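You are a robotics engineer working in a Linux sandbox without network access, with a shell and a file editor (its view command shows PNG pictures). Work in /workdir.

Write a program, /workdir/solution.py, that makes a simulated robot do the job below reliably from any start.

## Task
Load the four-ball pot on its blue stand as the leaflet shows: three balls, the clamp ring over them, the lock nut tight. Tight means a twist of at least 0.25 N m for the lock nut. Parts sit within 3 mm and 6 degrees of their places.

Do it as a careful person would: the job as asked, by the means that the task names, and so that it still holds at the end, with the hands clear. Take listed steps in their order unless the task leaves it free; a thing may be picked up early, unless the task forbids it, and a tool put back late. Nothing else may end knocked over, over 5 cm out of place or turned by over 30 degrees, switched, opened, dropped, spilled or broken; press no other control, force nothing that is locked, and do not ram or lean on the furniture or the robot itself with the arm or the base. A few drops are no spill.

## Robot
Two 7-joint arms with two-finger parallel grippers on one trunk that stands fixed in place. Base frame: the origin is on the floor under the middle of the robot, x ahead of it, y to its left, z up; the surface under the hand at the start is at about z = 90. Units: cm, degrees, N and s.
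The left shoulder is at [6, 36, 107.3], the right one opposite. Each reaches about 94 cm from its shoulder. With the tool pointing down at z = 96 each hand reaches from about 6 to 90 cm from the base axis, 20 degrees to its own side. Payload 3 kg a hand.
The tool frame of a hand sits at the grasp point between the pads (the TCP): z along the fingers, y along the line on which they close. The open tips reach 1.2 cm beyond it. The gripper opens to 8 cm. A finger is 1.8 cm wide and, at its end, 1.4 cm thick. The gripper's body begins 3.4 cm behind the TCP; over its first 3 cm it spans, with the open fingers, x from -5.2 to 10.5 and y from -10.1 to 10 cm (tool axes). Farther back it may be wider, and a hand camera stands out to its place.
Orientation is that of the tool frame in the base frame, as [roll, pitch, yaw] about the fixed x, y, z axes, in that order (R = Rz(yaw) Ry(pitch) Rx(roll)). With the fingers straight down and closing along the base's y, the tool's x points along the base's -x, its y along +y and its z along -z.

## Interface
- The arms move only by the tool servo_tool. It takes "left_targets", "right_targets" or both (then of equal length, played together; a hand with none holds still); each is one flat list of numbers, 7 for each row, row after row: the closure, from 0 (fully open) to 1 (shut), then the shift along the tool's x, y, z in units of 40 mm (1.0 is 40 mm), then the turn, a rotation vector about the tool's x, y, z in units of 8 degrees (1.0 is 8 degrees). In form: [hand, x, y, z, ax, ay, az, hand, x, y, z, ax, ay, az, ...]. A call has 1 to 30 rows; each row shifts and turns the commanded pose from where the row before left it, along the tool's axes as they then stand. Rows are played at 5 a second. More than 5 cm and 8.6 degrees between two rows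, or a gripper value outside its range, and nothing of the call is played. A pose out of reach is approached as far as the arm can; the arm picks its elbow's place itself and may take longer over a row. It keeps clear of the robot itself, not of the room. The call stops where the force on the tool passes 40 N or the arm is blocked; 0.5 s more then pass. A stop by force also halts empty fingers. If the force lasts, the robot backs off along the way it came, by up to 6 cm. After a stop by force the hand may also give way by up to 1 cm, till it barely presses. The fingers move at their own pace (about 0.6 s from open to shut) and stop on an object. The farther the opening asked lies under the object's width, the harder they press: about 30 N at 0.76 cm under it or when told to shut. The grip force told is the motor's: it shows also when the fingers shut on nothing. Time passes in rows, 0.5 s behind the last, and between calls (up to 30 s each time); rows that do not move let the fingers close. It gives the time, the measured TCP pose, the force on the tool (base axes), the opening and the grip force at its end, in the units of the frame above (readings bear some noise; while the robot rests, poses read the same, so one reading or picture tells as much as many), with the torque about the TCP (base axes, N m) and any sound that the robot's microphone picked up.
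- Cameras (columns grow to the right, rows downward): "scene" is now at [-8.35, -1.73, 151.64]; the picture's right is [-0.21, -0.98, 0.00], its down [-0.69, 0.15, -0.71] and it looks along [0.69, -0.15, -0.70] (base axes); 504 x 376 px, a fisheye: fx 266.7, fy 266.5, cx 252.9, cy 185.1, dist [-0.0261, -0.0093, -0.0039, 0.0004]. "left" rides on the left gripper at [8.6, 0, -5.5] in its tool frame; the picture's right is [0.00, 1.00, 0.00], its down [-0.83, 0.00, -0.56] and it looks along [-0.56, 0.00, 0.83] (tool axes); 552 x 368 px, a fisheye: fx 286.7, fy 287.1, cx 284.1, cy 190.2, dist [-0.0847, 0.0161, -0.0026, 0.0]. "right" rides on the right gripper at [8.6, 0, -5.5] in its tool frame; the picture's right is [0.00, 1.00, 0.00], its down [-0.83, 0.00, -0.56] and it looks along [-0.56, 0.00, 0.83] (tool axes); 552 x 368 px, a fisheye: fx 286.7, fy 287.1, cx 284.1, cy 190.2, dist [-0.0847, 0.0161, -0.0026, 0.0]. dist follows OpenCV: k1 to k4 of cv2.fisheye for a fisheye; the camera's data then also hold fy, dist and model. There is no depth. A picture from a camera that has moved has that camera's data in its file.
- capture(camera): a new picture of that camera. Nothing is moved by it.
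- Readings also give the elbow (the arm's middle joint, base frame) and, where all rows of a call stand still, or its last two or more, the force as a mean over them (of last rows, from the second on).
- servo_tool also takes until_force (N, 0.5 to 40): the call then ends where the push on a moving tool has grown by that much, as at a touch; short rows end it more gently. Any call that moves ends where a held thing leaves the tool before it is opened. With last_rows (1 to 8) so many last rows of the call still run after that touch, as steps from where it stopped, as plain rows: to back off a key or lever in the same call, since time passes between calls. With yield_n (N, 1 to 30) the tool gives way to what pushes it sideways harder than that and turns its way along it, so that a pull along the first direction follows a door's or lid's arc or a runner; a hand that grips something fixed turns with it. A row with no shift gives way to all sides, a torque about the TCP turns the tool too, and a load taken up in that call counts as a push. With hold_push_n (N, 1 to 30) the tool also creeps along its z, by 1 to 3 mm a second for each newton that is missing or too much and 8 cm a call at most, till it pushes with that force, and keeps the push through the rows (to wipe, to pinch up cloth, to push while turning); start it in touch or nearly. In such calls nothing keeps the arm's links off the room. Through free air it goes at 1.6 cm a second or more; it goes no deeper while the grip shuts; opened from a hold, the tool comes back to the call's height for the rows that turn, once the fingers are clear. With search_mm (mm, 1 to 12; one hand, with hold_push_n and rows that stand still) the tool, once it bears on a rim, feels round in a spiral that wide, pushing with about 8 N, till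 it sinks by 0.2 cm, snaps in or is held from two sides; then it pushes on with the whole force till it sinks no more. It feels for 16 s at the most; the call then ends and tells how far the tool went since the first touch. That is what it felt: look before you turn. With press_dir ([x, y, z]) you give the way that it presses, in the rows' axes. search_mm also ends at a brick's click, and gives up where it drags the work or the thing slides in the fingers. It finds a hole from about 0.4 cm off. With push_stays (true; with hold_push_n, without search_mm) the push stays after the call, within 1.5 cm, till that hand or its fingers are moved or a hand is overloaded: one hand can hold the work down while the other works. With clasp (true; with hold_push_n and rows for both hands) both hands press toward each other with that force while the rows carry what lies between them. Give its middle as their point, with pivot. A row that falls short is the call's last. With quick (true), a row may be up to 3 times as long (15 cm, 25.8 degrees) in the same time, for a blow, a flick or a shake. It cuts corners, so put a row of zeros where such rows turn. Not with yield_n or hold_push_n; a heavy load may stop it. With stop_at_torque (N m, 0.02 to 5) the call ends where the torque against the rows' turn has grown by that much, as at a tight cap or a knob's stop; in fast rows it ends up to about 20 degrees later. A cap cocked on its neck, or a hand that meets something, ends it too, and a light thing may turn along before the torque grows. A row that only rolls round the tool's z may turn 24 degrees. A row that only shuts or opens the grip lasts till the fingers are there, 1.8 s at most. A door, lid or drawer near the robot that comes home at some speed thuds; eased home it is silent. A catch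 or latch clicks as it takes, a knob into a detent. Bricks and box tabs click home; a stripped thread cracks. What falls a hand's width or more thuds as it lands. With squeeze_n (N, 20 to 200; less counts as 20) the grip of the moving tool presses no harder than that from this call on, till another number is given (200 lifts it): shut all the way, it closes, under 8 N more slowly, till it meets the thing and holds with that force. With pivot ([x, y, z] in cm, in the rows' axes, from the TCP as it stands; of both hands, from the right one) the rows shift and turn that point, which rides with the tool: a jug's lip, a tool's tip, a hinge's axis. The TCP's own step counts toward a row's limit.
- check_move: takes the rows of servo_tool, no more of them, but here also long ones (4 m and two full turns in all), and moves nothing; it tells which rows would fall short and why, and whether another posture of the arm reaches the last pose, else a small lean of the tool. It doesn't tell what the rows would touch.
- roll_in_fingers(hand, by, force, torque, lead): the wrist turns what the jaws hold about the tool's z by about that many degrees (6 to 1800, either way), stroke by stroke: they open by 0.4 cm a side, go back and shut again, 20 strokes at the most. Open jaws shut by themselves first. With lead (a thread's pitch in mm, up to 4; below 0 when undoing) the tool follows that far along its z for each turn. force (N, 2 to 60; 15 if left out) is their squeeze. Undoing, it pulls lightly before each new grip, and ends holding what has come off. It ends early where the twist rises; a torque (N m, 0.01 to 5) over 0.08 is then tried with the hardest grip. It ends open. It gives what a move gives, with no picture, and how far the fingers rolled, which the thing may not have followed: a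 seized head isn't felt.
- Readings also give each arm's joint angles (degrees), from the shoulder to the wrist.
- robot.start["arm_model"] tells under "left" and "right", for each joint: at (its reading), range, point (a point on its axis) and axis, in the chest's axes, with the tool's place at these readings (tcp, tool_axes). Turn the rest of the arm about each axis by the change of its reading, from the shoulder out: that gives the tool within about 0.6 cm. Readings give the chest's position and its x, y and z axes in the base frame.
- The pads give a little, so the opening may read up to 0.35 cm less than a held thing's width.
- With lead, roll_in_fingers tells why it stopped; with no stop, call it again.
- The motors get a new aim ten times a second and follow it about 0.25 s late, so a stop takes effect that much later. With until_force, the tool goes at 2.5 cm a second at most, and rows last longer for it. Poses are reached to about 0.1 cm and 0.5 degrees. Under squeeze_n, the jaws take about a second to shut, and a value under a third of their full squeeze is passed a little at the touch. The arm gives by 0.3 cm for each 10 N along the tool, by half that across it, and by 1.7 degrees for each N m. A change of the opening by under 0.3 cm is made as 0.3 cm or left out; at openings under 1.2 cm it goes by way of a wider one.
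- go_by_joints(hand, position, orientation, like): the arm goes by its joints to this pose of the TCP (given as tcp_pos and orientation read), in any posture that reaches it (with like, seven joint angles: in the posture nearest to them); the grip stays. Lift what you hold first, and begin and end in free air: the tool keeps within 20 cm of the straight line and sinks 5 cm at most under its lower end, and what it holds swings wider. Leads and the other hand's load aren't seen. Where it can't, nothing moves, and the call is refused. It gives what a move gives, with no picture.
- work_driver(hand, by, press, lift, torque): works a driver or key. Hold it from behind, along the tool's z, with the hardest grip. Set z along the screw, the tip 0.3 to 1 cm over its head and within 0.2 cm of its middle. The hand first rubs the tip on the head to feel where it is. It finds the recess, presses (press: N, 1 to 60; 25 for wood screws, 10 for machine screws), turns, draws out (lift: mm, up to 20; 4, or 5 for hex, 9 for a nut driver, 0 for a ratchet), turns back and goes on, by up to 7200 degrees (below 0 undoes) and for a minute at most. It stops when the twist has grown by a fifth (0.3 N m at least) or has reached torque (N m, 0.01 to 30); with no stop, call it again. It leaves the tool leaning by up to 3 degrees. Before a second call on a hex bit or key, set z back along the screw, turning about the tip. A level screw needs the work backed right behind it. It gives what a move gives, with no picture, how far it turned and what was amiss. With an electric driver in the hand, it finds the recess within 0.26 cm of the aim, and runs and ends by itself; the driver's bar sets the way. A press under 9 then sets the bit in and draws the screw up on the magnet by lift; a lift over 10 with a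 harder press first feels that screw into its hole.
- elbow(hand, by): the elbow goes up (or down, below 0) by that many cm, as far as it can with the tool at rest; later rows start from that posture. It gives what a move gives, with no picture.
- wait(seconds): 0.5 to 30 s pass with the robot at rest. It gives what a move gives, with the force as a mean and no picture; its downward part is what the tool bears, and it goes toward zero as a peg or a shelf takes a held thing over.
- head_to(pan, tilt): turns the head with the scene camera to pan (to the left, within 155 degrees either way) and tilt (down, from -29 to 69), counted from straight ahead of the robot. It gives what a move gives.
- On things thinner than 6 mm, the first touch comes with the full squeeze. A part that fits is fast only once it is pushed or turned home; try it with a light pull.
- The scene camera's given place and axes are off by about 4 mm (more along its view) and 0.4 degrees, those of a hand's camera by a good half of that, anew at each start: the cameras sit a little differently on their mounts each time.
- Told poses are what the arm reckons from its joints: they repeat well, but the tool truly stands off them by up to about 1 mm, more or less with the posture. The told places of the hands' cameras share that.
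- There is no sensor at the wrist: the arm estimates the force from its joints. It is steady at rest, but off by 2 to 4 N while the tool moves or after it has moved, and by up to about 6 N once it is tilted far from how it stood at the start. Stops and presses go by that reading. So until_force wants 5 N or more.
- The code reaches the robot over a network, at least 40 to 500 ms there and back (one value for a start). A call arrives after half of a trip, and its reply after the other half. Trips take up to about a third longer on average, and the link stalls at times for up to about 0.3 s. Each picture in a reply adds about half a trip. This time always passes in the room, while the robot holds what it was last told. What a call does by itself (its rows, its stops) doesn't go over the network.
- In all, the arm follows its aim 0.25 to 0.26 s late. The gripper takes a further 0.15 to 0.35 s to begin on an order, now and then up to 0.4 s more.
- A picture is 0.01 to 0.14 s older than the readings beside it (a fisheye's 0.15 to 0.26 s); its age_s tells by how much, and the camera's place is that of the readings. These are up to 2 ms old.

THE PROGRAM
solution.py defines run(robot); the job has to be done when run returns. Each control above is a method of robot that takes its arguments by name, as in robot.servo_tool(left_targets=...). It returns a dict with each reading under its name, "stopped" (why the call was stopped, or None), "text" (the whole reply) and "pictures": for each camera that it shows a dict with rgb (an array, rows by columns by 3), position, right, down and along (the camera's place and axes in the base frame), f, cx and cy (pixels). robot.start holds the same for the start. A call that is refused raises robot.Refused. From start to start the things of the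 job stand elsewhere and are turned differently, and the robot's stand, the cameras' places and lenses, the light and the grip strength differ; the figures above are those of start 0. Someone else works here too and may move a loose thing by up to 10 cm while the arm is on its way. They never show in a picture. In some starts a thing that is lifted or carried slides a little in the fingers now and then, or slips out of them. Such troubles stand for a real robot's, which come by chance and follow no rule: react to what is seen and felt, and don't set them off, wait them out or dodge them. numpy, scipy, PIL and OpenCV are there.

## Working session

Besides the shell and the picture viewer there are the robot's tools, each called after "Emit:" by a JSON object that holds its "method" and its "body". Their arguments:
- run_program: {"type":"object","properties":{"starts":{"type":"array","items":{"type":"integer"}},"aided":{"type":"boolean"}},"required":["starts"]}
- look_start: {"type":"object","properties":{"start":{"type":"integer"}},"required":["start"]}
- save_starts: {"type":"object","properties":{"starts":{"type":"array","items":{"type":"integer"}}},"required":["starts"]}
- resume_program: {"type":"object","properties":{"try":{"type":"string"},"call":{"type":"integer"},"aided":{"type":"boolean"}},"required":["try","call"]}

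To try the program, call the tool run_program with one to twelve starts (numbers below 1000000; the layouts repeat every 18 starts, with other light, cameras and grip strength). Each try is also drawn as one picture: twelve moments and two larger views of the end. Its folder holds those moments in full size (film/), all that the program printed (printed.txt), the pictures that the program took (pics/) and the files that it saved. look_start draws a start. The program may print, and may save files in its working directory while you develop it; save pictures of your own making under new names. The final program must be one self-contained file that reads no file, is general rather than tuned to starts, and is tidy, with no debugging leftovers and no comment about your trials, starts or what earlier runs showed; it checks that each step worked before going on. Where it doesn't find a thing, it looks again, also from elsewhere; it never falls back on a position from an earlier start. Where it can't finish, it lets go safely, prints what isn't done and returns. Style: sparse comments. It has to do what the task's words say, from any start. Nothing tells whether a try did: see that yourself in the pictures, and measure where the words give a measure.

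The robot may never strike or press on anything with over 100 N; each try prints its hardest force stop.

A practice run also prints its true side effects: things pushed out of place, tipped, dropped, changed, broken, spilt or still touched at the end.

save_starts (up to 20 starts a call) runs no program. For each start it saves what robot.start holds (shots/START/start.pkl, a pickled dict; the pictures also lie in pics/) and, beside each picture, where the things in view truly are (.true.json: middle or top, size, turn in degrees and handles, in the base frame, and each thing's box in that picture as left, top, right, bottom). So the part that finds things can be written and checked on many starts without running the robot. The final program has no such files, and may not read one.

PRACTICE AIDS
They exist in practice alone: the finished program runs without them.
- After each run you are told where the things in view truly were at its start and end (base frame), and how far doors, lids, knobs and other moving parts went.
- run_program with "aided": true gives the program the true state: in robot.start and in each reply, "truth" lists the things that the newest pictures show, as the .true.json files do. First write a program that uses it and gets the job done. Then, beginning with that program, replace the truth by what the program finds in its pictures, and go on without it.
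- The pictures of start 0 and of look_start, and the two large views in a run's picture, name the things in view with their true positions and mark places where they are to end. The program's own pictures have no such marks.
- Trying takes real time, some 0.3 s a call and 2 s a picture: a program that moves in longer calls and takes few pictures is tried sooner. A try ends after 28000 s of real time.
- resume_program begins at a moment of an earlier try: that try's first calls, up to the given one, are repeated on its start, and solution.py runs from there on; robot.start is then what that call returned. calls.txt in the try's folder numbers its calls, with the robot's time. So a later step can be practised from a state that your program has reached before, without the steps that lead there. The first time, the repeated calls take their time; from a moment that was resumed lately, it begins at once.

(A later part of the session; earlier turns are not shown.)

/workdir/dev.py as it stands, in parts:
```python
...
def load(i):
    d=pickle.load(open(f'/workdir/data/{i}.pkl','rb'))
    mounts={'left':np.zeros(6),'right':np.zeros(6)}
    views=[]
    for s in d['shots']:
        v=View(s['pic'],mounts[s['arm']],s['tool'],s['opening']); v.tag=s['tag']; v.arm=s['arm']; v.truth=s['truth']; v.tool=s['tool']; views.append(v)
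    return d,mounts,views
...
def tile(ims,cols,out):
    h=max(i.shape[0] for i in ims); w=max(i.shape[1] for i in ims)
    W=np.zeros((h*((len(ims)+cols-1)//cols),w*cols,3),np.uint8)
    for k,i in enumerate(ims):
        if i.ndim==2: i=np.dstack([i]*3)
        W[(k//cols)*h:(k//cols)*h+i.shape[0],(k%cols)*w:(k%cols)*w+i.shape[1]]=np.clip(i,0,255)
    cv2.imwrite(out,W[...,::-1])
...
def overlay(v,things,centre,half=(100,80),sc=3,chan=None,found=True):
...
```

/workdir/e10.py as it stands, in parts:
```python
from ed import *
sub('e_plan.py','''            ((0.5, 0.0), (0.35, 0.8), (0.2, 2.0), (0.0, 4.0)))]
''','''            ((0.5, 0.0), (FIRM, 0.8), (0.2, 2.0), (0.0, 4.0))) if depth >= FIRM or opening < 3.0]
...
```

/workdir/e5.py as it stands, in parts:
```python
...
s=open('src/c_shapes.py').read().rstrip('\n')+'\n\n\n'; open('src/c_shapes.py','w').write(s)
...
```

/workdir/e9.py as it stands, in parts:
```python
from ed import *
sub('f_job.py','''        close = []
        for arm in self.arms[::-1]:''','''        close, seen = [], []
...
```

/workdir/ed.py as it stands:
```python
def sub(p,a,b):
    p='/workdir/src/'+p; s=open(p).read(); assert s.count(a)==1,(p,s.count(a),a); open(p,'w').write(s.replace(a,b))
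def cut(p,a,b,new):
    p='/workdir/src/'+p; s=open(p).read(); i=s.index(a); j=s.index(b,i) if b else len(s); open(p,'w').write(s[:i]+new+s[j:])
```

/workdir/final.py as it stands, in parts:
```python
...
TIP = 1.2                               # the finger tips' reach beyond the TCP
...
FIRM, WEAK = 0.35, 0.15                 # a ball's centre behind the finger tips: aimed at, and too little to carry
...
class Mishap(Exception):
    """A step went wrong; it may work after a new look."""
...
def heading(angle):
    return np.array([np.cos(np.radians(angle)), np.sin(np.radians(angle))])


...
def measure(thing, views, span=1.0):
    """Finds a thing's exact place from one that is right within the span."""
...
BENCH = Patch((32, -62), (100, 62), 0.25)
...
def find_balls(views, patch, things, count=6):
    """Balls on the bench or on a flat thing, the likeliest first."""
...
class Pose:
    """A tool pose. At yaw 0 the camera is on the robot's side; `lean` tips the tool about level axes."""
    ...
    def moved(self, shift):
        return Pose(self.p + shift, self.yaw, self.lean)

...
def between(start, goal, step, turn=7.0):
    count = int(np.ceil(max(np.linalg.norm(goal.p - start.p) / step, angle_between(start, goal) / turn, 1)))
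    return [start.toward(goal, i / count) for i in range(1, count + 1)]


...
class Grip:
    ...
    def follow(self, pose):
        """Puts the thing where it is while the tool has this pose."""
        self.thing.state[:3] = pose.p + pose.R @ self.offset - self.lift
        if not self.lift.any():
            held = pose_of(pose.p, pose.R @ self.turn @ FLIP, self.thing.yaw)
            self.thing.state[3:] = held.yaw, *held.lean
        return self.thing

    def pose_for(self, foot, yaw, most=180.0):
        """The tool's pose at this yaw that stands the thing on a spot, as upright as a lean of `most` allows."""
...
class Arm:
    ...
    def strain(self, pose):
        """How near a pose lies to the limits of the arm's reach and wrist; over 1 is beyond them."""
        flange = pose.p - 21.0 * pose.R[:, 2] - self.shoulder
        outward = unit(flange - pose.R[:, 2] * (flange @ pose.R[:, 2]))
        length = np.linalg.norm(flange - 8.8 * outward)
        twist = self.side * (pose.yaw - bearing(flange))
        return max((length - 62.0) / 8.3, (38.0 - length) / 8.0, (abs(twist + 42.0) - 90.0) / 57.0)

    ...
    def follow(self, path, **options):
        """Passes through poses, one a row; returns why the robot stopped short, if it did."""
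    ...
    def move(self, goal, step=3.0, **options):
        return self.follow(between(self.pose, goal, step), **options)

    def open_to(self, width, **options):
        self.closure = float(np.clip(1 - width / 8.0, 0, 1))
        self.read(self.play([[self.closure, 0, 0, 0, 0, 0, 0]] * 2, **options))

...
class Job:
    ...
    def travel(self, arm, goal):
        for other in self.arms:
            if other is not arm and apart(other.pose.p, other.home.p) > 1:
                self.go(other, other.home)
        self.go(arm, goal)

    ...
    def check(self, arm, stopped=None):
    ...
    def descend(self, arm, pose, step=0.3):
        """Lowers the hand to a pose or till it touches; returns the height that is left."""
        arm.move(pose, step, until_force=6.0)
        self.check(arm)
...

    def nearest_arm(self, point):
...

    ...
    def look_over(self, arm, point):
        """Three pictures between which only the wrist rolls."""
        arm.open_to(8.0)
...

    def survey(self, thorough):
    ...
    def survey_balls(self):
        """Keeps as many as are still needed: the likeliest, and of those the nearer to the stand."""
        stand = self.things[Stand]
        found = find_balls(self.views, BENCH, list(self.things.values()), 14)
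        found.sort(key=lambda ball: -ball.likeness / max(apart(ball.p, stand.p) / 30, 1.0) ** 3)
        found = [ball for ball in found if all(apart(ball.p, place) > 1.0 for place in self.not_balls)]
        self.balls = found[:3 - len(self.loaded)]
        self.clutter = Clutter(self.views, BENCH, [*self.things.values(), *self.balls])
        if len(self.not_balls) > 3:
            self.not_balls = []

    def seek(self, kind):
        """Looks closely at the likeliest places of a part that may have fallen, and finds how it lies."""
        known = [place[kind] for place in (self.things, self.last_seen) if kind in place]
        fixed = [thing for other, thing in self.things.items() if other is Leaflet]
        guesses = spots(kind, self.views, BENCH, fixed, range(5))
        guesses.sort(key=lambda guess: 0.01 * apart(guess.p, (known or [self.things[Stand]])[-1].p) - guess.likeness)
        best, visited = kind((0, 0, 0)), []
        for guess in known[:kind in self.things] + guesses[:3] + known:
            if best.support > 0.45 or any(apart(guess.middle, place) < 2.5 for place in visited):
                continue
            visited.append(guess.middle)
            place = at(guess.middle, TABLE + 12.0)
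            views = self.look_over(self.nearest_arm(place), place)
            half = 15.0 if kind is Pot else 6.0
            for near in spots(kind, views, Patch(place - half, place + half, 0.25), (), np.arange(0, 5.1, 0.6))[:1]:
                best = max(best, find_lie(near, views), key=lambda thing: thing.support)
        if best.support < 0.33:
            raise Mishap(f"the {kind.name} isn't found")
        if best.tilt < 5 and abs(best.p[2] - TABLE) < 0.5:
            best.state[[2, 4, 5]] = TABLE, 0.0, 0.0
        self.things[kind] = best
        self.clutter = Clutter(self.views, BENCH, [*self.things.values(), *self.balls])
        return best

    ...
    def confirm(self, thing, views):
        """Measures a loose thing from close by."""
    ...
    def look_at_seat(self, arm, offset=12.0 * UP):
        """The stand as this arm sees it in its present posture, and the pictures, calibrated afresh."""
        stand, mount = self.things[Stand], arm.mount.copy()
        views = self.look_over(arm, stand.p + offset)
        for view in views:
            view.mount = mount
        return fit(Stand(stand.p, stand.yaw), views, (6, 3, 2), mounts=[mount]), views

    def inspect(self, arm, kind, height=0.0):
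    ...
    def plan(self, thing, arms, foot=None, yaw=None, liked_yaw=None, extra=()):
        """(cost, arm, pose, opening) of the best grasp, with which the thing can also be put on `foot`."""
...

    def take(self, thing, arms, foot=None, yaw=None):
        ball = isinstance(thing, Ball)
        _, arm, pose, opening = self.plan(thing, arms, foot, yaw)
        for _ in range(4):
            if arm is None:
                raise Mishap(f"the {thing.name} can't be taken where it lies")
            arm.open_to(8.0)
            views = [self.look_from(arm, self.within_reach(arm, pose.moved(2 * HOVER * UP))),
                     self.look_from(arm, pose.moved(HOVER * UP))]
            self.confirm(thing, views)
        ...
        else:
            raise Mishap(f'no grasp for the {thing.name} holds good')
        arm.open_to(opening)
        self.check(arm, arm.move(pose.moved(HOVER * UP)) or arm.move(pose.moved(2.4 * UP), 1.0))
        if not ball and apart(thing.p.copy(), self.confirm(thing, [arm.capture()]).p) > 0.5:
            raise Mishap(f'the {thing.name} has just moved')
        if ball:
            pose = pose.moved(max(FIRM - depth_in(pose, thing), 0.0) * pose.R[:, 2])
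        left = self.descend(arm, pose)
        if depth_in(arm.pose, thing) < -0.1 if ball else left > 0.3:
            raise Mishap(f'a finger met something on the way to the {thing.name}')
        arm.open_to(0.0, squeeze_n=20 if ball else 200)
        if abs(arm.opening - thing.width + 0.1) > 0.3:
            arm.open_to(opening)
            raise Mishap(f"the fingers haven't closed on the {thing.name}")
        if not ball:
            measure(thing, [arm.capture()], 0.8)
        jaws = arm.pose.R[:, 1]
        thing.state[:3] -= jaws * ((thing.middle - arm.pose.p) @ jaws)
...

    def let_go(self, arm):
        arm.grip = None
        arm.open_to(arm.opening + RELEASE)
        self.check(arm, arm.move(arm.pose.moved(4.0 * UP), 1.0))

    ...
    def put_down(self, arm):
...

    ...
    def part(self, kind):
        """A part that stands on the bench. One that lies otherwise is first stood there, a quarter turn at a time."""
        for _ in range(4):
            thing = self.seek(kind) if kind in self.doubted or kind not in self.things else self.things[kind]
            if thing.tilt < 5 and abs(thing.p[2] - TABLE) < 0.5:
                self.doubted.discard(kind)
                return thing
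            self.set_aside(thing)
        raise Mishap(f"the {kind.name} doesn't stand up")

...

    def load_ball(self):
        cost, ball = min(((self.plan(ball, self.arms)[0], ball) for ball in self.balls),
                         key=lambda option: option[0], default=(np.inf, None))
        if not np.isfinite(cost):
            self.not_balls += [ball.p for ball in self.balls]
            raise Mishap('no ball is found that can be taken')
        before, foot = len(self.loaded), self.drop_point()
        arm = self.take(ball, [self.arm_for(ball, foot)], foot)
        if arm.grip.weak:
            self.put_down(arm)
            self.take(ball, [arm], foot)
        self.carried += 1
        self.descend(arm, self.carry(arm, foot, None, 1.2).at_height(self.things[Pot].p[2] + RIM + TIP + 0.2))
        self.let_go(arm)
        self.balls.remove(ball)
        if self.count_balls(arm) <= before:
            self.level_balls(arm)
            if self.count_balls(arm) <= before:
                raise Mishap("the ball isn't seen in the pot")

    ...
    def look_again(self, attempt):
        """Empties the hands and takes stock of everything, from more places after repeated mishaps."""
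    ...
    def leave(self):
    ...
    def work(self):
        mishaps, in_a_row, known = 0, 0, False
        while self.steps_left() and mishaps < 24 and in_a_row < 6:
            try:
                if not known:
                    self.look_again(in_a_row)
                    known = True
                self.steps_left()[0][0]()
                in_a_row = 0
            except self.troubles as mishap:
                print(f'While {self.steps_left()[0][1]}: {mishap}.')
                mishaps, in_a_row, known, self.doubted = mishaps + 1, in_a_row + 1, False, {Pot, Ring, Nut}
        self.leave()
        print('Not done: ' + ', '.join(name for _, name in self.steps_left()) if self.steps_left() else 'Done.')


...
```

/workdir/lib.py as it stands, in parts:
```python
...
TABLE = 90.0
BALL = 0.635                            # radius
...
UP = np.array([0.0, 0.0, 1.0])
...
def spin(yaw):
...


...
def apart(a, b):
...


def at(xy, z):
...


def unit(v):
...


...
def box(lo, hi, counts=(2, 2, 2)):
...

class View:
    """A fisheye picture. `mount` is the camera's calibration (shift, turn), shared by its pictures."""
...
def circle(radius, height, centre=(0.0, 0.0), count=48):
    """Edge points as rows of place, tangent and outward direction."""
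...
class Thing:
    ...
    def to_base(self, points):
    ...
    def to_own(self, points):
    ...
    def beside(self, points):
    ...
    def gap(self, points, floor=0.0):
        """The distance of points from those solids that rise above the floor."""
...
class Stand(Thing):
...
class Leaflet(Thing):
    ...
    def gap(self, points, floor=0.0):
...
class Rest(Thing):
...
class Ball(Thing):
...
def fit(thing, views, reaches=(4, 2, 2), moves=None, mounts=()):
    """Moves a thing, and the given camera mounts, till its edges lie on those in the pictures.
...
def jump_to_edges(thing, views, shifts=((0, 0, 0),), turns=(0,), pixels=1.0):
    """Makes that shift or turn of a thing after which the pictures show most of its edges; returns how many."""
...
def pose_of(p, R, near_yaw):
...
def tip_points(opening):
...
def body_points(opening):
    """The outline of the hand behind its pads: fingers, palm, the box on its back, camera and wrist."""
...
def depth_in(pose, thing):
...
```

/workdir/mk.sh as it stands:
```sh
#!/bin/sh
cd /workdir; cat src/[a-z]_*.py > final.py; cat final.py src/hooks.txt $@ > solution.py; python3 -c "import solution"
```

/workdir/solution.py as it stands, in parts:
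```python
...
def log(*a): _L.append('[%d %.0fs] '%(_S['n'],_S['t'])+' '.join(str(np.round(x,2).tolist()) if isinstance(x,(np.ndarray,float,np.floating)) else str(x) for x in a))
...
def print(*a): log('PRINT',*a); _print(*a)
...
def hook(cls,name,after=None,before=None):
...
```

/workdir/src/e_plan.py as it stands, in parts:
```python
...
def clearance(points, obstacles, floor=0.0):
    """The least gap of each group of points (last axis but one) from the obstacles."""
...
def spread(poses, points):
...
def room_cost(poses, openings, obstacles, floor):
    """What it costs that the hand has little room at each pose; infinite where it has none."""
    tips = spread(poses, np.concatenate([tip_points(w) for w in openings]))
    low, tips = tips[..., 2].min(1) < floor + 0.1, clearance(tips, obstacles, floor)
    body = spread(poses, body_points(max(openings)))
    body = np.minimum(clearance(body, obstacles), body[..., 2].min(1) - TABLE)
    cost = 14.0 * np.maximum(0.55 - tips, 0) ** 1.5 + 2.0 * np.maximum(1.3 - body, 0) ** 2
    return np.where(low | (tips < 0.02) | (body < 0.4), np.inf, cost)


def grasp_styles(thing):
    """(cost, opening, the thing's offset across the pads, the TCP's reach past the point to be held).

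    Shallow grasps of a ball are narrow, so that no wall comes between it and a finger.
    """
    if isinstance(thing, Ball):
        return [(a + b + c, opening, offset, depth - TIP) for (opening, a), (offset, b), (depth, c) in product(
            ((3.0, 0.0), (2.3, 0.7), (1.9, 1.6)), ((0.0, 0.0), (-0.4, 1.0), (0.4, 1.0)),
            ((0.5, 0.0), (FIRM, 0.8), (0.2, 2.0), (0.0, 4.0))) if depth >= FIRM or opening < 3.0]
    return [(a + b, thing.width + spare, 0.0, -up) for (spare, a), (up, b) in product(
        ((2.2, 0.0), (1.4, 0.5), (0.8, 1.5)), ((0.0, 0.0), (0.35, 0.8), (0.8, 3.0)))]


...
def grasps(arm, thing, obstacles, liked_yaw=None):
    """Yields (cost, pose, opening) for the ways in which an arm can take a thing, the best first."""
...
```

View /workdir/o.png

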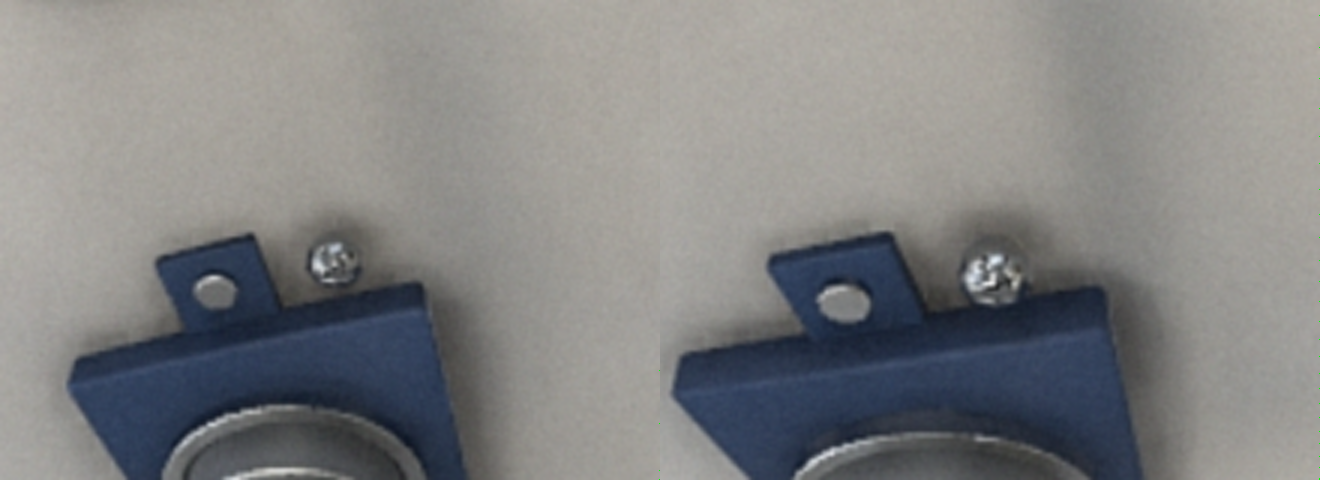

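```bash
cd /workdir && cat > e11.py <<'EOF'
from ed import *
sub('e_plan.py','''    """What it costs that the hand has little room at each pose; infinite where it has none."""
    tips = spread(poses, np.concatenate([tip_points(w) for w in openings]))
    low, tips = tips[..., 2].min(1) < floor + 0.1, clearance(tips, obstacles, floor)
    body = spread(poses, body_points(max(openings)))
    body = np.minimum(clearance(body, obstacles), body[..., 2].min(1) - TABLE)
    cost = 14.0 * np.maximum(0.55 - tips, 0) ** 1.5 + 2.0 * np.maximum(1.3 - body, 0) ** 2
    return np.where(low | (tips < 0.02) | (body < 0.4), np.inf, cost)
''','''    """What it costs that the hand has little room at each pose, sideways above all; infinite where it has none."""
    tips = spread(poses, np.concatenate([tip_points(w) for w in openings]))
    gaps = np.array([clearance(tips + lift * UP, obstacles, floor) for lift in (0.0, 0.25, 0.5)])
    body = spread(poses, body_points(max(openings)))
    body = np.minimum(clearance(body, obstacles), body[..., 2].min(1) - TABLE)
    cost = 14.0 * np.mean(np.maximum(0.55 - gaps, 0) ** 1.5, 0) + 2.0 * np.maximum(1.3 - body, 0) ** 2
    return np.where((tips[..., 2].min(1) < floor + 0.1) | (gaps[0] < 0.02) | (body < 0.4), np.inf, cost)
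''')
EOF
python3 e11.py; cat > t45.py <<'EOF'
from dev import *
from multiprocessing import Pool
class A(Arm):
    def __init__(s,side): s.side=side; s.shoulder=np.array([6,36*side,107.3])
st=Stand((65,4,90),-90); rest=Rest((59,23,90),-90)
def one(a):
    kind,u,v=a; th=st if kind=='s' else rest
    p=th.to_base([u,v,0])
    z=th.deck if th.gap(at(p,90+th.deck-0.1))<0 else 0
    b=Ball(at(p,90+z))
    if th.gap(b.middle)<0.55: return '  . '
    best=None
    for side in (1,-1):
        for cost,pose,op in islice(grasps(A(side),b,[th]),1):
            if best is None or cost<best[0]: best=(cost,depth_in(pose,b))
    return '  XX' if best is None else '%3.0f'%best[0]+('w' if best[1]<0.1 else ' ')
if __name__=='__main__':
  with Pool(2) as P:
    t0=time.time()
    for kind,us,vs in (('s',np.arange(-8,13.1,0.5),np.arange(0,5.6,0.5)),('r',np.arange(0,7.6,0.5),np.arange(0,3.1,0.5))):
        print('     ',''.join('%4.1f'%v for v in vs))
        for u in us: print('%5.1f'%u,''.join(P.map(one,[(kind,u,v) for v in vs])),flush=True)
    print(time.time()-t0)
EOF
timeout 570 python3 t45.py
```

```text
       0.0 0.5 1.0 1.5 2.0 2.5 3.0 3.5 4.0 4.5 5.0 5.5
 -8.0   3   3   3   2   2   2   1   1   1   0   0   0 
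 -7.5   .   .   .   .   4   3   2   2   1   1   0   0 
 -7.0   .   .   .   .   7   6   5   3   2   1   0   0 
 -6.5   .   .   .   .  10w 10w  8   6   3   2   0   0 
 -6.0   .   .   .   .   XX  XX  9   7   4   3   1   0 
 -5.5   .   .   .   .   .   .   .   .   .   .   .   1 
 -5.0   .   .   .   .   .   0   0   0   0   .   .   2 
 -4.5   1   1   1   1   1   0   0   0   0   .   .   2 
 -4.0   .   .   5   4   2   1   0   0   0   .   .   2 
 -3.5   .   .   .   .   .   3   1   0   0   .   .   2 
 -3.0   .   .   .   .   .   .   3   1   0   .   .   2 
 -2.5   .   .   .   .   .   .   .   3   1   .   .   2 
 -2.0   7w  7w  7w  .   .   .   .   .   2   .   .   2 
 -1.5   7w  7w  7w  7w  .   .   .   .   3   .   .   2 
 -1.0   7w  7w  7w  7w  7w  .   .   .   5   .   .   2 
 -0.5   4   5   7w  7w  7w  .   .   .   .   .   .   2 
  0.0   3   4   7   7w  7w  .   .   .   .   .   .   2 
  0.5   4   5   7w  7w  7w  .   .   .   .   .   .   2 
  1.0   7w  7w  7w  7w  7w  .   .   .   4   .   .   2 
  1.5   7w  7w  7w  7w  .   .   .   .   3   .   .   2 
  2.0   7w  7w  7w  .   .   .   .   .   1   .   .   2 
  2.5   .   .   .   .   .   .   .   4   1   0   .   2 
  3.0   .   .   .   .   .   .   4   2   1   0   .   2 
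  3.5   .   .   .   .   .   5   2   1   1   0   .   2 
  4.0   .   .   5   5   4   2   2   1   1   0   .   2 
  4.5   2   2   2   2   2   1   2   2   1   0   .   2 
  5.0   1   1   2   2   2   2   2   1   0   0   .   2 
  5.5   2   3   4   2   2   2   2   1   0   0   .   2 
  6.0   7  13w  7   4   4   2   1   0   0   0   .   2 
  6.5   XX  .   .   .   3   1   0   0   0   0   .   2 
  7.0   .   .   .   .   2   1   0   0   0   0   .   2 
  7.5   XX  .   .   .   2   1   0   0   0   0   .   2 
  8.0   7  13w  7   2   1   1   0   0   0   0   .   2 
  8.5   2   2   2   1   0   0   0   0   0   0   .   2 
  9.0   1   1   0   0   0   0   0   0   0   0   .   2 
  9.5   .   .   .   .   .   .   .   .   .   .   .   2 
 10.0   .   .   .   .   .   .   .   .   .   .   .   1 
 10.5   .   .   .   .   XX  XX  9   7   4   3   1   0 
 11.0   .   .   .   .  10w 10w  8   6   3   2   0   0 
 11.5   .   .   .   .   7   6   5   3   2   1   0   0 
 12.0   .   .   .   .   4   3   2   2   1   1   0   0 
 12.5   3   3   3   2   2   2   1   1   1   0   0   0 
 13.0   1   1   1   0   0   0   0   0   0   0   0   0 
       0.0 0.5 1.0 1.5 2.0 2.5 3.0
  0.0   .   .   .   1   .   .   1 
  0.5   .   .   4   2   .   .   1 
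  1.0   .   3   4   2   0   .   1 
  1.5   1   2   2   1   0   .   1 
  2.0   0   1   1   1   0   .   1 
  2.5   1   2   2   2   0   .   2 
  3.0   .   4   4   2   0   .   2 
  3.5   .   .   4   2   0   .   2 
  4.0   .   .   .   1   0   .   2 
  4.5   .   .   3   1   0   .   2 
  5.0   .   3   1   0   0   .   2 
  5.5   1   1   0   0   0   .   2 
  6.0   0   0   0   0   0   .   2 
  6.5   .   .   .   .   .   .   1 
  7.0   4   4   4   4   2   1   0 
  7.5   2   2   2   2   1   0   0 
65.79369854927063
```

```bash
cd /workdir && cat > t46.py <<'EOF'
from dev import *
import glob
E0=[];E1=[]
for f in sorted(glob.glob('runs/04[378]_*')):
    R=pickle.load(open(f+'/rec.pkl','rb'))
    for r in R:
        if r['tag']!='confirm' or r['kind']!='Ball': continue
        th={n:globals()[n](s[:3],s[3],s[4:]) for n,s in r['things']}; b=r['state'][:3]
        tr=r['views'][-1]['truth']; tb=[t for t in tr if t['name']=='test ball' and apart(t['centre'],b)<0.8]
        if not tb: continue
        V=None
        for n in ('Stand','Rest'):
            if n in th and th[n].beside(b)<3:
                V=V or [View(s['pic'],s['mount'],s['tool'],s['opening']) for s in r['views']]
                d=th[n]; old=d.state.copy()
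                if n=='Stand': true=Stand((round(d.p[0]/5)*5,round((d.p[1]+1)/5)*5-1,90),-90)
                else:
                    t=[t for t in tr if t['name']=='ball rest']
                    if not t: continue
                    true=Rest(at(t[0]['centre'],90),d.yaw+(t[0]['yaw']-d.yaw+90)%180-90)
                want=true.to_own(np.array(tb[0]['centre']))[:2]
                e0=d.to_own(b)[:2]-want; fit(d,V,(5,3,2)); e1=d.to_own(b)[:2]-want
                E0.append(e0);E1.append(e1)
                print(f[5:],n,r['views'][0]['arm'],want.round(1),e0.round(2),e1.round(2),'sup %.2f'%d.support,(d.state-old)[[0,1,3]].round(2),flush=True)
print(np.sqrt(np.mean(np.square(E0),0)),np.sqrt(np.mean(np.square(E1),0)))
EOF
timeout 570 python3 t46.py
```

```text
043_start102 Stand right [8.2 3.4] [ 0.01 -0.11] [-0.16 -0.13] sup 0.66 [ 0.04 -0.16 -0.17]
043_start117 Stand right [8.8 0.9] [ 0.24 -0.23] [-0.01 -0.18] sup 0.69 [-0.08 -0.25  0.18]
043_start117 Stand left [-1.3  4.1] [-0.06 -0.25] [ 0.01 -0.22] sup 0.64 [-0.03  0.07 -0.02]
043_start200 Stand left [7.4 6.9] [-0.11 -0.12] [-0.06 -0.11] sup 0.53 [-0.01  0.04  0.01]
043_start202 Rest left [-4.6  3.4] [ 0.18 -0.01] [ 0.19 -0.02] sup 0.89 [-0.02 -0.    0.14]
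043_start202 Stand left [-6.4  2.8] [ 0.09 -0.1 ] [ 0.06 -0.06] sup 0.59 [-0.06 -0.03 -0.12]
043_start207 Stand right [8.8 0.9] [ 0.39 -0.13] [ 0.39 -0.19] sup 0.81 [ 0.08  0.01 -0.1 ]
043_start207 Stand right [-1.3  4.1] [ 0.18 -0.24] [ 0.22 -0.22] sup 0.74 [-0.02  0.04  0.06]
043_start211 Stand right [-1.6 -1. ] [ 0.01 -0.06] [-0.04 -0.05] sup 0.58 [-0.01 -0.05 -0.03]
043_start211 Stand right [-1.5 -0.8] [ 0.   -0.02] [-0.06 -0.01] sup 0.58 [-0.01 -0.06  0.08]
043_start211 Stand right [ 1.9 -1.2] [ 0.01 -0.03] [-0.09 -0.01] sup 0.66 [-0.02 -0.1  -0.06]
043_start211 Stand right [ 1.6 -7.2] [0.13 0.06] [0.   0.05] sup 0.49 [ 0.01 -0.15 -0.2 ]
047_start103 Stand right [-1.6 -1. ] [-0.09 -0.19] [-0.11 -0.09] sup 0.80 [-0.1  -0.02  0.08]
047_start103 Stand right [-1.5 -0.9] [-0.02 -0.13] [-0.04 -0.03] sup 0.81 [-0.1  -0.02  0.12]
047_start103 Stand right [ 1.9 -1.2] [ 0.   -0.15] [-0.01 -0.08] sup 0.82 [-0.07 -0.01  0.05]
047_start103 Stand right [ 1.9 -7.2] [0.06 0.  ] [-0.03  0.05] sup 0.54 [-0.05 -0.06  0.16]
047_start117 Stand right [8.8 0.9] [ 0.18 -0.32] [ 0.08 -0.31] sup 0.84 [-0.02 -0.1   0.03]
047_start117 Stand left [-1.3  4.1] [-0.2  -0.27] [-0.1  -0.27] sup 0.62 [ 0.    0.11 -0.04]
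047_start200 Stand left [7.4 6.9] [-0.26 -0.14] [-0.17 -0.08] sup 0.54 [-0.06  0.08  0.1 ]
047_start207 Stand right [8.8 0.9] [ 0.17 -0.21] [ 0.22 -0.25] sup 0.82 [ 0.06  0.05 -0.18]
047_start207 Stand left [-1.3  4.1] [ 0.04 -0.31] [-0.   -0.26] sup 0.64 [-0.05 -0.05  0.14]
047_start209 Rest right [7.6 1.8] [-0.15 -0.13] [ 0.01 -0.02] sup 0.66 [-0.15  0.15  0.29]
047_start211 Stand right [-1.6 -1. ] [-0.   -0.06] [-0.13 -0.07] sup 0.85 [ 0.01 -0.13 -0.09]
047_start211 Stand right [-1.5 -0.9] [0.06 0.  ] [-0.08  0.  ] sup 0.85 [-0.   -0.14 -0.04]
047_start211 Stand right [ 1.9 -1.2] [ 0.08 -0.12] [-0.06 -0.12] sup 0.86 [ 0.01 -0.14 -0.1 ]
047_start211 Stand right [ 1.9 -7.1] [ 0.12 -0.06] [-0.   -0.04] sup 0.58 [-0.01 -0.13 -0.1 ]
048_start103 Stand right [-1.6 -1. ] [-0.01 -0.18] [-0.04 -0.08] sup 0.82 [-0.1  -0.03  0.03]
048_start103 Stand right [ 1.9 -1.2] [ 0.07 -0.22] [ 0.04 -0.16] sup 0.83 [-0.07 -0.03  0.02]
048_start103 Stand right [ 1.9 -7.1] [ 0.04 -0.19] [-0.05 -0.15] sup 0.52 [-0.04 -0.08  0.06]
048_start202 Rest left [-4.6  3.4] [0.11 0.13] [ 0.09 -0.01] sup 0.89 [-0.11  0.01 -0.39]
048_start202 Stand left [-6.4  2.8] [-0.01 -0.13] [ 0.05 -0.09] sup 0.62 [-0.06  0.08 -0.21]
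048_start207 Stand right [8.8 0.9] [ 0.16 -0.19] [ 0.21 -0.27] sup 0.82 [0.08 0.05 0.05]
048_start207 Stand right [-1.3  4.1] [ 0.18 -0.17] [ 0.23 -0.2 ] sup 0.77 [0.03 0.05 0.13]
048_start211 Stand right [-1.6 -1. ] [ 0.07 -0.04] [-0.07 -0.05] sup 0.84 [ 0.01 -0.14 -0.06]
048_start211 Stand right [ 1.9 -1.2] [ 0.15 -0.27] [ 0.02 -0.25] sup 0.85 [-0.01 -0.13 -0.08]
048_start211 Stand right [ 2.8 -7.3] [-0.03  0.2 ] [-0.16  0.2 ] sup 0.58 [ 0.   -0.13 -0.04]
[0.1337815  0.16751471] [0.12544432 0.15203276]
```

```bash
cd /workdir && cat > t47.py <<'EOF'
from dev import *
import glob
class B2(Ball):
    chan='shade'; sign=0; r=BALL
    def edges(self, eye):
        look=unit(eye-BALL*UP); a=unit(np.cross(look,[1.,.3,0])); frame=np.array([a,np.cross(look,a),look])
        e=circle(self.r,0.0,count=32)@frame; e[:,0]+=BALL*UP
        return [(e,self.chan,self.sign)]
rows=[]; ims=[]
for f in sorted(glob.glob('runs/04[378]_*')):
    R=pickle.load(open(f+'/rec.pkl','rb'))
    for r in R:
        if r['tag']!='confirm' or r['kind']!='Ball': continue
        b=r['state'][:3]
        tr=r['views'][-1]['truth']; tb=[t for t in tr if t['name']=='test ball' and apart(t['centre'],b)<0.8]
        if not tb: continue
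        V=[View(s['pic'],s['mount'],s['tool'],s['opening']) for s in r['views']]
        T=np.array(tb[0]['centre']); Rr=spin(pose_of(*r['views'][-1]['tool'],0).yaw)[:2,:2]
        out=[(b-T)[:2]@Rr]
        for chan,sign in (('shade',0),('shade',-1),('grey',-1),('blue',0)):
            t=B2(b); t.chan,t.sign=chan,sign
            jump_to_edges(t,V,box((-.4,-.4,0),(.4,.4,0),(17,17,1))); fit(t,V,(2,2))
            out.append((t.p-T)[:2]@Rr)
        rows.append((b[2],np.array(out)))
        if len(ims)<32:
            t=B2(at(T,b[2])); ims.append(overlay(V[-1],[t],T,half=(24,24),sc=3,found=False))
pickle.dump(rows,open('/tmp/rows.pkl','wb'))
for name,sel in (('bench',lambda z:z<90.5),('deck',lambda z:z>90.5)):
    E=np.array([o for z,o in rows if sel(z)]); print(name,len(E)); print(np.hstack([E.mean(0),E.std(0),abs(E).max(0)]).round(2))
tile(ims,8,'o.png')
EOF
timeout 570 python3 t47.py
```

```text
bench 47
[[-0.    0.02  0.1   0.11  0.25  0.24]
 [-0.06  0.03  0.21  0.17  0.74  0.56]
 [-0.03 -0.02  0.16  0.09  0.55  0.22]
 [-0.03 -0.03  0.16  0.08  0.55  0.22]
 [ 0.15 -0.1   0.24  0.12  0.53  0.37]]
deck 24
[[-0.07  0.05  0.15  0.14  0.36  0.32]
 [-0.01 -0.04  0.1   0.21  0.37  0.62]
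 [-0.23  0.2   0.27  0.24  0.7   0.67]
 [-0.18 -0.02  0.31  0.33  0.65  0.59]
 [ 0.04  0.03  0.14  0.08  0.34  0.16]]
```

View /workdir/o.png

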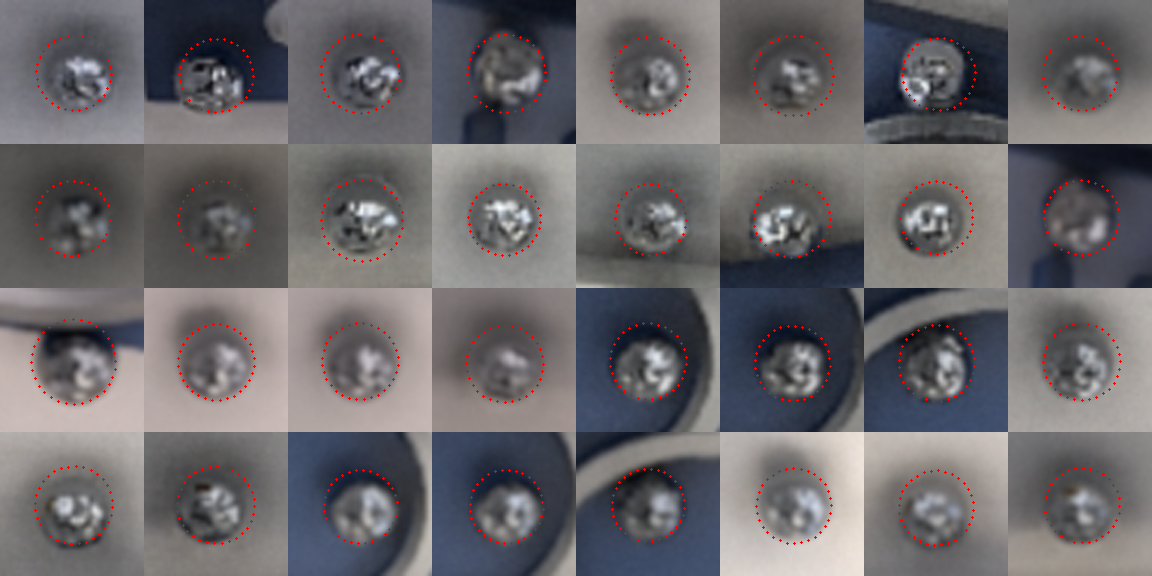

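```bash
cd /workdir && cat > e12.py <<'EOF'
from ed import *
sub('e_plan.py','''        return [(a + b + c, opening, offset, depth - TIP) for (opening, a), (offset, b), (depth, c) in product(
            ((3.0, 0.0), (2.3, 0.7), (1.9, 1.6)), ((0.0, 0.0), (-0.4, 1.0), (0.4, 1.0)),
            ((0.5, 0.0), (FIRM, 0.8), (0.2, 2.0), (0.0, 4.0))) if depth >= FIRM or opening < 3.0]
''','''        depths = [(0.5, 0.0), (FIRM, 0.8), (0.2, 2.0), (0.0, 4.0)] + [(-0.12, 5.0)] * on_bench(thing)
        return [(a + b + c, opening, offset, depth - TIP) for (opening, a), (offset, b), (depth, c) in product(
            ((3.0, 0.0), (2.3, 0.7), (1.9, 1.6)), ((0.0, 0.0), (-0.4, 1.0), (0.4, 1.0)), depths)
            if depth >= FIRM or opening < 3.0]
''')
sub('e_plan.py','''def grasp_styles(thing):''','''def on_bench(thing):
    return bool(abs(thing.p[2] - TABLE) < 0.5)


def grasp_styles(thing):''')
sub('f_job.py','''best.tilt < 5 and abs(best.p[2] - TABLE) < 0.5:''','''best.tilt < 5 and on_bench(best):''')
sub('f_job.py','''thing.tilt < 5 and abs(thing.p[2] - TABLE) < 0.5:''','''thing.tilt < 5 and on_bench(thing):''')
sub('f_job.py','''    def take(self, thing, arms, foot=None, yaw=None):
''','''    def take(self, thing, arms, foot=None, yaw=None, may_draw=True):
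''')
sub('f_job.py','''        left = self.descend(arm, pose)
        if depth_in(arm.pose, thing) < -0.1 if ball else left > 0.3:
''','''        left, depth = self.descend(arm, pose), depth_in(arm.pose, thing)
        if ball and may_draw and on_bench(thing) and -0.25 < depth < WEAK:
            self.draw_out(arm, thing)
            return self.take(thing, arms, foot, yaw, False)
        if depth < -0.1 if ball else left > 0.3:
''')
sub('f_job.py','''    def let_go(self, arm):
''','''    def draw_out(self, arm, ball):
        """Rolls a ball out of a corner between the open fingers, which can't get down far enough to lift it."""
        pose, obstacles = arm.pose.moved(0.05 * UP), self.obstacles(ball)
        points = np.vstack([pose.p + tip_points(arm.opening) @ pose.R.T, ball.p + 0.3 * UP])
        ways = [at(heading(pose.yaw + turn), 0.0) for turn in (90, 75, 105, -90, -75, -105)]
        steps = np.linspace(0.5, 3.0, 6)[:, None, None]
        way = max(ways, key=lambda w: sum(np.minimum(clearance(group + steps * w, obstacles), most).sum()
                                          for group, most in ((points[:-1], 0.3), (points[-1:], 2.0))))
        arm.follow([pose] + between(pose, pose.moved(3.0 * way), 0.15), until_force=8.0)
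        ball.state[:2] += (way * max(apart(arm.pose.p, pose.p) - arm.opening / 2 + BALL, 0.0))[:2]
        self.check(arm, arm.move(arm.pose.moved(4.0 * UP), 0.5))

    def let_go(self, arm):
''')
sub('f_job.py','''        stand = self.things[Stand]
        found = find_balls(self.views, BENCH, list(self.things.values()), 14)
''','''        if len(self.not_balls) > 3:
            self.not_balls = []
        stand = self.things[Stand]
        found = find_balls(self.views, BENCH, list(self.things.values()), 14)
''')
sub('f_job.py','''        if len(self.not_balls) > 3:
            self.not_balls = []

''','''
''')
cut('f_job.py','''    def load_ball(self):''','''        before, foot = len(self.loaded)''','''    def next_ball(self):
        """The ball that is easiest to take. One that seems shut in is first measured from close by."""
        def cost(ball):
            return self.plan(ball, self.arms)[0]

        ball = min(self.balls, key=cost, default=None)
        if ball is None:
            raise Mishap('no ball is found')
        if not np.isfinite(cost(ball)):
            self.confirm(ball, self.look_over(self.nearest_arm(ball.p), at(ball.p, TABLE + 9.0)))
            if not np.isfinite(cost(ball)):
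                self.not_balls.append(ball.p.copy())
                raise Mishap("the ball can't be taken where it lies")
        return ball

    def load_ball(self):
        ball = self.next_ball()
''')
sub('f_job.py','''        return fit(Stand(stand.p, stand.yaw), views, (6, 3, 2), mounts=[mount]), views
''','''        return fit(measure(Stand(stand.p, stand.yaw), views, 0.5), views, (4, 3, 2), mounts=[mount]), views
''')
sub('f_job.py','in_a_row < 6','in_a_row < 8')
EOF
python3 e12.py; cat >> src/hooks.txt <<'EOF'
hook(Job,'draw_out',lambda j,o,a,b:log('drew out to',b.p,a.pose.p),lambda j,a,b:log('draw from',b.p,a.pose.p,'yaw',a.pose.yaw,a.pose.lean,'depth',float(depth_in(a.pose,b)),'op',a.opening))
EOF
cat > src/x_corner.txt <<'EOF'


def _corner(j):
    """test: rolls a ball into a corner of the stand, then takes it"""
    j.survey(thorough=False); st=j.things[Stand]
    for u,v in CORNERS:
        ball=min(j.balls,key=lambda b:j.plan(b,j.arms)[0]+0.05*apart(b.p,st.p))
        s=np.sign(v); spot=st.to_base([u,s*5.2,0])
        if clearance(np.array([[spot,st.to_base([u,s*3,0])]]),[o for o in j.obstacles(ball) if o is not st])[0]<3.5: log('skip',u,v); continue
        arm=j.take(ball,j.arms,spot)
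        pose=min((arm.grip.pose_for(spot,y) for y in (st.yaw,st.yaw+180)),key=arm.strain)
        pose=min((arm.grip.pose_for(spot,y) for y in (st.yaw,st.yaw+180,st.yaw+360,st.yaw-180)),key=lambda p:arm.strain(p)+abs(p.yaw)/1000)
        j.travel(arm,pose.moved(3*UP)); j.descend(arm,pose.moved(-0.4*UP)); arm.grip=None; arm.open_to(1.9)
        away=st.R@np.array([np.sign(u),0,0])
        p=Pose(at(spot+0.45*away,TABLE+TIP+0.85),pose.yaw); arm.move(p,0.1)
        goal=st.to_base([u,v-0.315*s,0])
        arm.move(Pose(at(goal+0.45*away,p.p[2]),p.yaw),0.12,until_force=8.0); arm.move(arm.pose.moved(5*UP),0.5)
        ball.state[:3]=st.to_base([u,v,0])
        try:
            arm=j.take(ball,j.arms); log('RESULT',u,v,'depth',float(depth_in(arm.pose,ball))); j.put_down(arm)
        except Mishap as m:
            log('RESULT',u,v,m); j.look_again(0)
    j.leave()
CORNERS=[(-5.75,2.0),(-5.75,-2.1),(-6.3,2.1),(-6.0,-2.5),(10.25,2.0),(10.6,-2.3)]
Job.work=_corner
EOF
./mk.sh src/x_corner.txt; awk 'length>120' final.py
```

```text
(no output)
```

Emit:
{"method": "run_program", "body": {"starts": [202], "aided": true}}

```text
start 202: the program ran to its end; ended at 361 s after 195 calls; force stops 0; side effects: none; picture: runs/049_start202/film.png
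truly, at the start (base frame, cm): ball pot middle [71.9, -18.4, 91.8], turned -121.0 degrees; test ball middle [67.8, 25.3, 90.6], turned -96.0 degrees; test ball middle [72.8, 15.4, 90.6], turned -27.0 degrees; clamp ring middle [78.7, -1.9, 91.0], turned -128.0 degrees; lock nut middle [59.1, -4.6, 91.0], turned 45.0 degrees; filter funnel middle [71.8, -34.5, 93.7], turned -90.0 degrees; yellow membrane cassette middle [62.6, -36.5, 90.5], turned -90.0 degrees; ball rest middle [71.7, 29.5, 91.0], turned -96.0 degrees; filter funnel middle [71.4, -42.0, 93.7], turned -90.0 degrees; blue membrane cassette middle [62.0, -43.0, 90.5], turned -90.0 degrees; filter funnel middle [71.0, -49.5, 93.7], turned -90.0 degrees; red membrane cassette middle [63.2, -49.5, 90.5], turned -90.0 degrees
truly, at the end (base frame, cm): ball pot middle [71.9, -18.4, 91.8], turned -121.0 degrees; test ball middle [56.0, 5.9, 90.6], turned 156.0 degrees; test ball middle [84.6, 4.1, 90.6], turned -57.0 degrees; clamp ring middle [78.7, -1.9, 91.0], turned -128.0 degrees; lock nut middle [59.1, -4.6, 91.0], turned 45.0 degrees; blue membrane cassette middle [62.0, -43.0, 90.5], turned -90.0 degrees; yellow membrane cassette middle [62.6, -36.5, 90.5], turned -90.0 degrees; red membrane cassette middle [63.2, -49.5, 90.5], turned -90.0 degrees; filter funnel middle [71.4, -42.0, 93.7], turned -90.0 degrees; filter funnel middle [71.0, -49.5, 93.7], turned -90.0 degrees; filter funnel middle [71.8, -34.5, 93.7], turned -90.0 degrees; computer mouse middle [48.0, 77.8, 91.9], turned -95.0 degrees
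```

```bash
cd /workdir && cut -c1-260 runs/049_start202/log.txt | grep -v "call servo" | head -90
```

```text
[49 65s] calib [69.9, 9.04, 90.0, -90.25] 0.86 [[-0.08, -0.01, -0.51, 0.03, 0.04, 0.02], [0.12, -0.12, 0.36, -0.44, 0.11, 0.04]] [0.86, 0.84, 0.81, 0.85, 0.83, 0.86, 0.8, 0.85, 0.4, 0.51, 0.78, 0.6]
[49 65s] survey {'thorough': False} ['nut(59.0,-4.6,90.0 t0 s0.67 l0.96)', 'rest(71.7,29.5,90.0 t0 s0.71 l0.38)', 'ring(78.5,-1.9,90.0 t0 s0.76 l0.90)', 'pot(74.3,-14.1,90.0 t0 s0.61 l0.59)', 'ball(72.5,15.2,90.0 t0 s0.00 l1.34)', 'ball(84.5,4.0,90.0 t0 s0.00 
[49 65s] skip -5.75 2.0
[56 81s] confirm ball [67.5, 25.25, 90.0, 0.0] -> [67.76, 25.51, 90.0, 0.0] sup 0.0 TRUE [67.8, 25.3, 90.6] yaw -96.0 tilt 86 z [89.9, 91.3]
[60 87s] descend [67.36, 25.51, 91.34] left 0.0 xy err [0.0, -0.04]
[61 89s] took ball left [67.35, 25.46, 91.33] yaw 0.0 lean [-0.3, 0.5] op 1.15 offset [-0.42, -0.0, 0.69]
[63 97s] descend [64.73, 15.23, 90.93] left 0.39 xy err [0.08, -0.05]
[74 117s] confirm ball [67.83, 14.8, 90.0, 0.0] -> [67.77, 14.74, 90.0, 0.0] sup 0.0 TRUE [68.0, 14.7, 90.6] yaw 1.0 tilt 93 z [89.9, 91.4]
[78 125s] descend [67.77, 15.14, 91.48] left 0.42 xy err [0.05, 0.06]
[78 125s] draw from [67.77, 14.74, 90.0] [67.82, 15.2, 91.9] yaw -90.1 [0.1, -0.3] depth -0.06 op 2.3
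[80 132s] drew out to [65.45, 15.36, 90.0] [65.02, 15.98, 95.98]
[87 140s] confirm ball [65.45, 15.36, 90.0, 0.0] -> [65.47, 14.74, 90.0, 0.0] sup 0.0 TRUE [65.7, 14.7, 90.6] yaw 177.0 tilt 82 z [89.9, 91.4]
[91 147s] descend [65.27, 15.09, 91.34] left 0.0 xy err [0.0, -0.01]
[92 149s] took ball left [65.27, 15.11, 91.33] yaw -59.8 lean [-0.45, -0.03] op 1.15 offset [-0.41, 0.0, 0.7]
[92 149s] took ball left [65.27, 15.11, 91.33] yaw -59.8 lean [-0.45, -0.03] op 1.15 offset [-0.41, 0.0, 0.7]
[92 149s] RESULT -5.75 -2.1 depth 0.5
[94 155s] descend [55.74, 14.36, 90.73] left 0.57 xy err [0.07, 0.03]
[94 155s] let go ball [56.02, 14.03, 89.97, 0.0, 0.0, 0.0] yaw -59.8
[96 158s] skip -6.3 2.1
[103 170s] confirm ball [56.02, 14.03, 90.0, 0.0] -> [55.88, 13.97, 90.0, 0.0] sup 0.0 TRUE [56.1, 13.9, 90.6] yaw 177.0 tilt 83 z [89.9, 91.4]
[107 177s] descend [55.88, 13.97, 91.34] left 0.0 xy err [0.02, -0.01]
[108 179s] took ball left [55.9, 13.97, 91.34] yaw -29.8 lean [0.0, -0.0] op 1.15 offset [0.02, -0.0, 0.7]
[110 185s] descend [64.73, 15.04, 90.94] left 0.49 xy err [0.01, -0.03]
[121 204s] confirm ball [67.43, 15.05, 90.0, 0.0] -> [67.29, 14.91, 90.0, 0.0] sup 0.0 TRUE [67.5, 14.9, 90.6] yaw 62.0 tilt 71 z [89.7, 91.5]
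[125 213s] descend [67.29, 15.31, 91.48] left 0.44 xy err [-0.03, 0.04]
[125 213s] draw from [67.29, 14.91, 90.0] [67.26, 15.35, 91.92] yaw -90.2 [-0.1, 0.1] depth -0.09 op 2.35
[127 220s] drew out to [65.0, 15.53, 90.0] [64.45, 16.14, 96.03]
[134 227s] confirm ball [65.0, 15.53, 90.0, 0.0] -> [64.86, 14.91, 90.0, 0.0] sup 0.0 TRUE [65.0, 14.9, 90.6] yaw 120.0 tilt 104 z [89.8, 91.5]
[138 234s] descend [64.66, 15.26, 91.34] left 0.0 xy err [-0.05, 0.04]
[139 236s] took ball left [64.69, 15.29, 91.25] yaw -60.4 lean [-0.27, 0.08] op 1.15 offset [-0.41, -0.0, 0.62]
[139 236s] took ball left [64.69, 15.29, 91.25] yaw -60.4 lean [-0.27, 0.08] op 1.15 offset [-0.41, -0.0, 0.62]
[139 236s] RESULT -6.0 -2.5 depth 0.58
[141 242s] descend [55.74, 14.36, 90.65] left 0.57 xy err [-0.02, 0.01]
[141 242s] let go ball [55.92, 14.01, 89.97, 0.0, 0.0, 0.0] yaw -60.4
[143 245s] skip 10.25 2.0
[151 262s] confirm ball [55.92, 14.01, 90.0, 0.0] -> [56.02, 14.03, 90.0, 0.0] sup 0.0 TRUE [56.0, 14.0, 90.6] yaw 119.0 tilt 109 z [89.7, 91.5]
[155 269s] descend [56.02, 14.03, 91.34] left -0.02 xy err [0.05, -0.0]
[156 271s] took ball right [56.07, 14.02, 91.31] yaw 45.1 lean [-0.07, 0.21] op 1.15 offset [0.02, -0.0, 0.68]
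[158 279s] descend [64.66, -1.52, 90.91] left 0.37 xy err [-0.05, -0.0]
[170 307s] confirm ball [67.56, -1.55, 90.0, 0.0] -> [67.42, -1.37, 90.0, 0.0] sup 0.0 TRUE [67.6, -1.6, 90.6] yaw 26.0 tilt 65 z [89.6, 91.6]
[174 316s] descend [67.42, -1.77, 91.48] left 0.42 xy err [0.03, -0.01]
[174 316s] draw from [67.42, -1.37, 90.0] [67.45, -1.78, 91.91] yaw -90.2 [0.3, -0.4] depth -0.08 op 2.38
[176 323s] drew out to [65.05, -2.0, 90.0] [64.5, -2.62, 95.96]
[184 337s] confirm ball [65.05, -2.0, 90.0, 0.0] -> [64.99, -1.58, 90.0, 0.0] sup 0.0 TRUE [65.1, -1.8, 90.6] yaw 157.0 tilt 111 z [89.6, 91.7]
[188 345s] descend [64.99, -1.58, 91.34] left -0.12 xy err [-0.04, 0.02]
[189 346s] took ball right [64.97, -1.59, 91.24] yaw 60.0 lean [0.45, -0.03] op 1.15 offset [-0.01, 0.0, 0.61]
[189 346s] took ball right [64.97, -1.59, 91.24] yaw 60.0 lean [0.45, -0.03] op 1.15 offset [-0.01, 0.0, 0.61]
[189 346s] RESULT 10.6 -2.3 depth 0.59
[191 354s] descend [55.94, 5.99, 90.64] left 0.62 xy err [0.0, -0.06]
[191 354s] let go ball [55.95, 5.94, 90.02, 0.0, 0.0, 0.0] yaw 60.1
[195 361s] end cpu 32.29 yaw guess off 22.69
```

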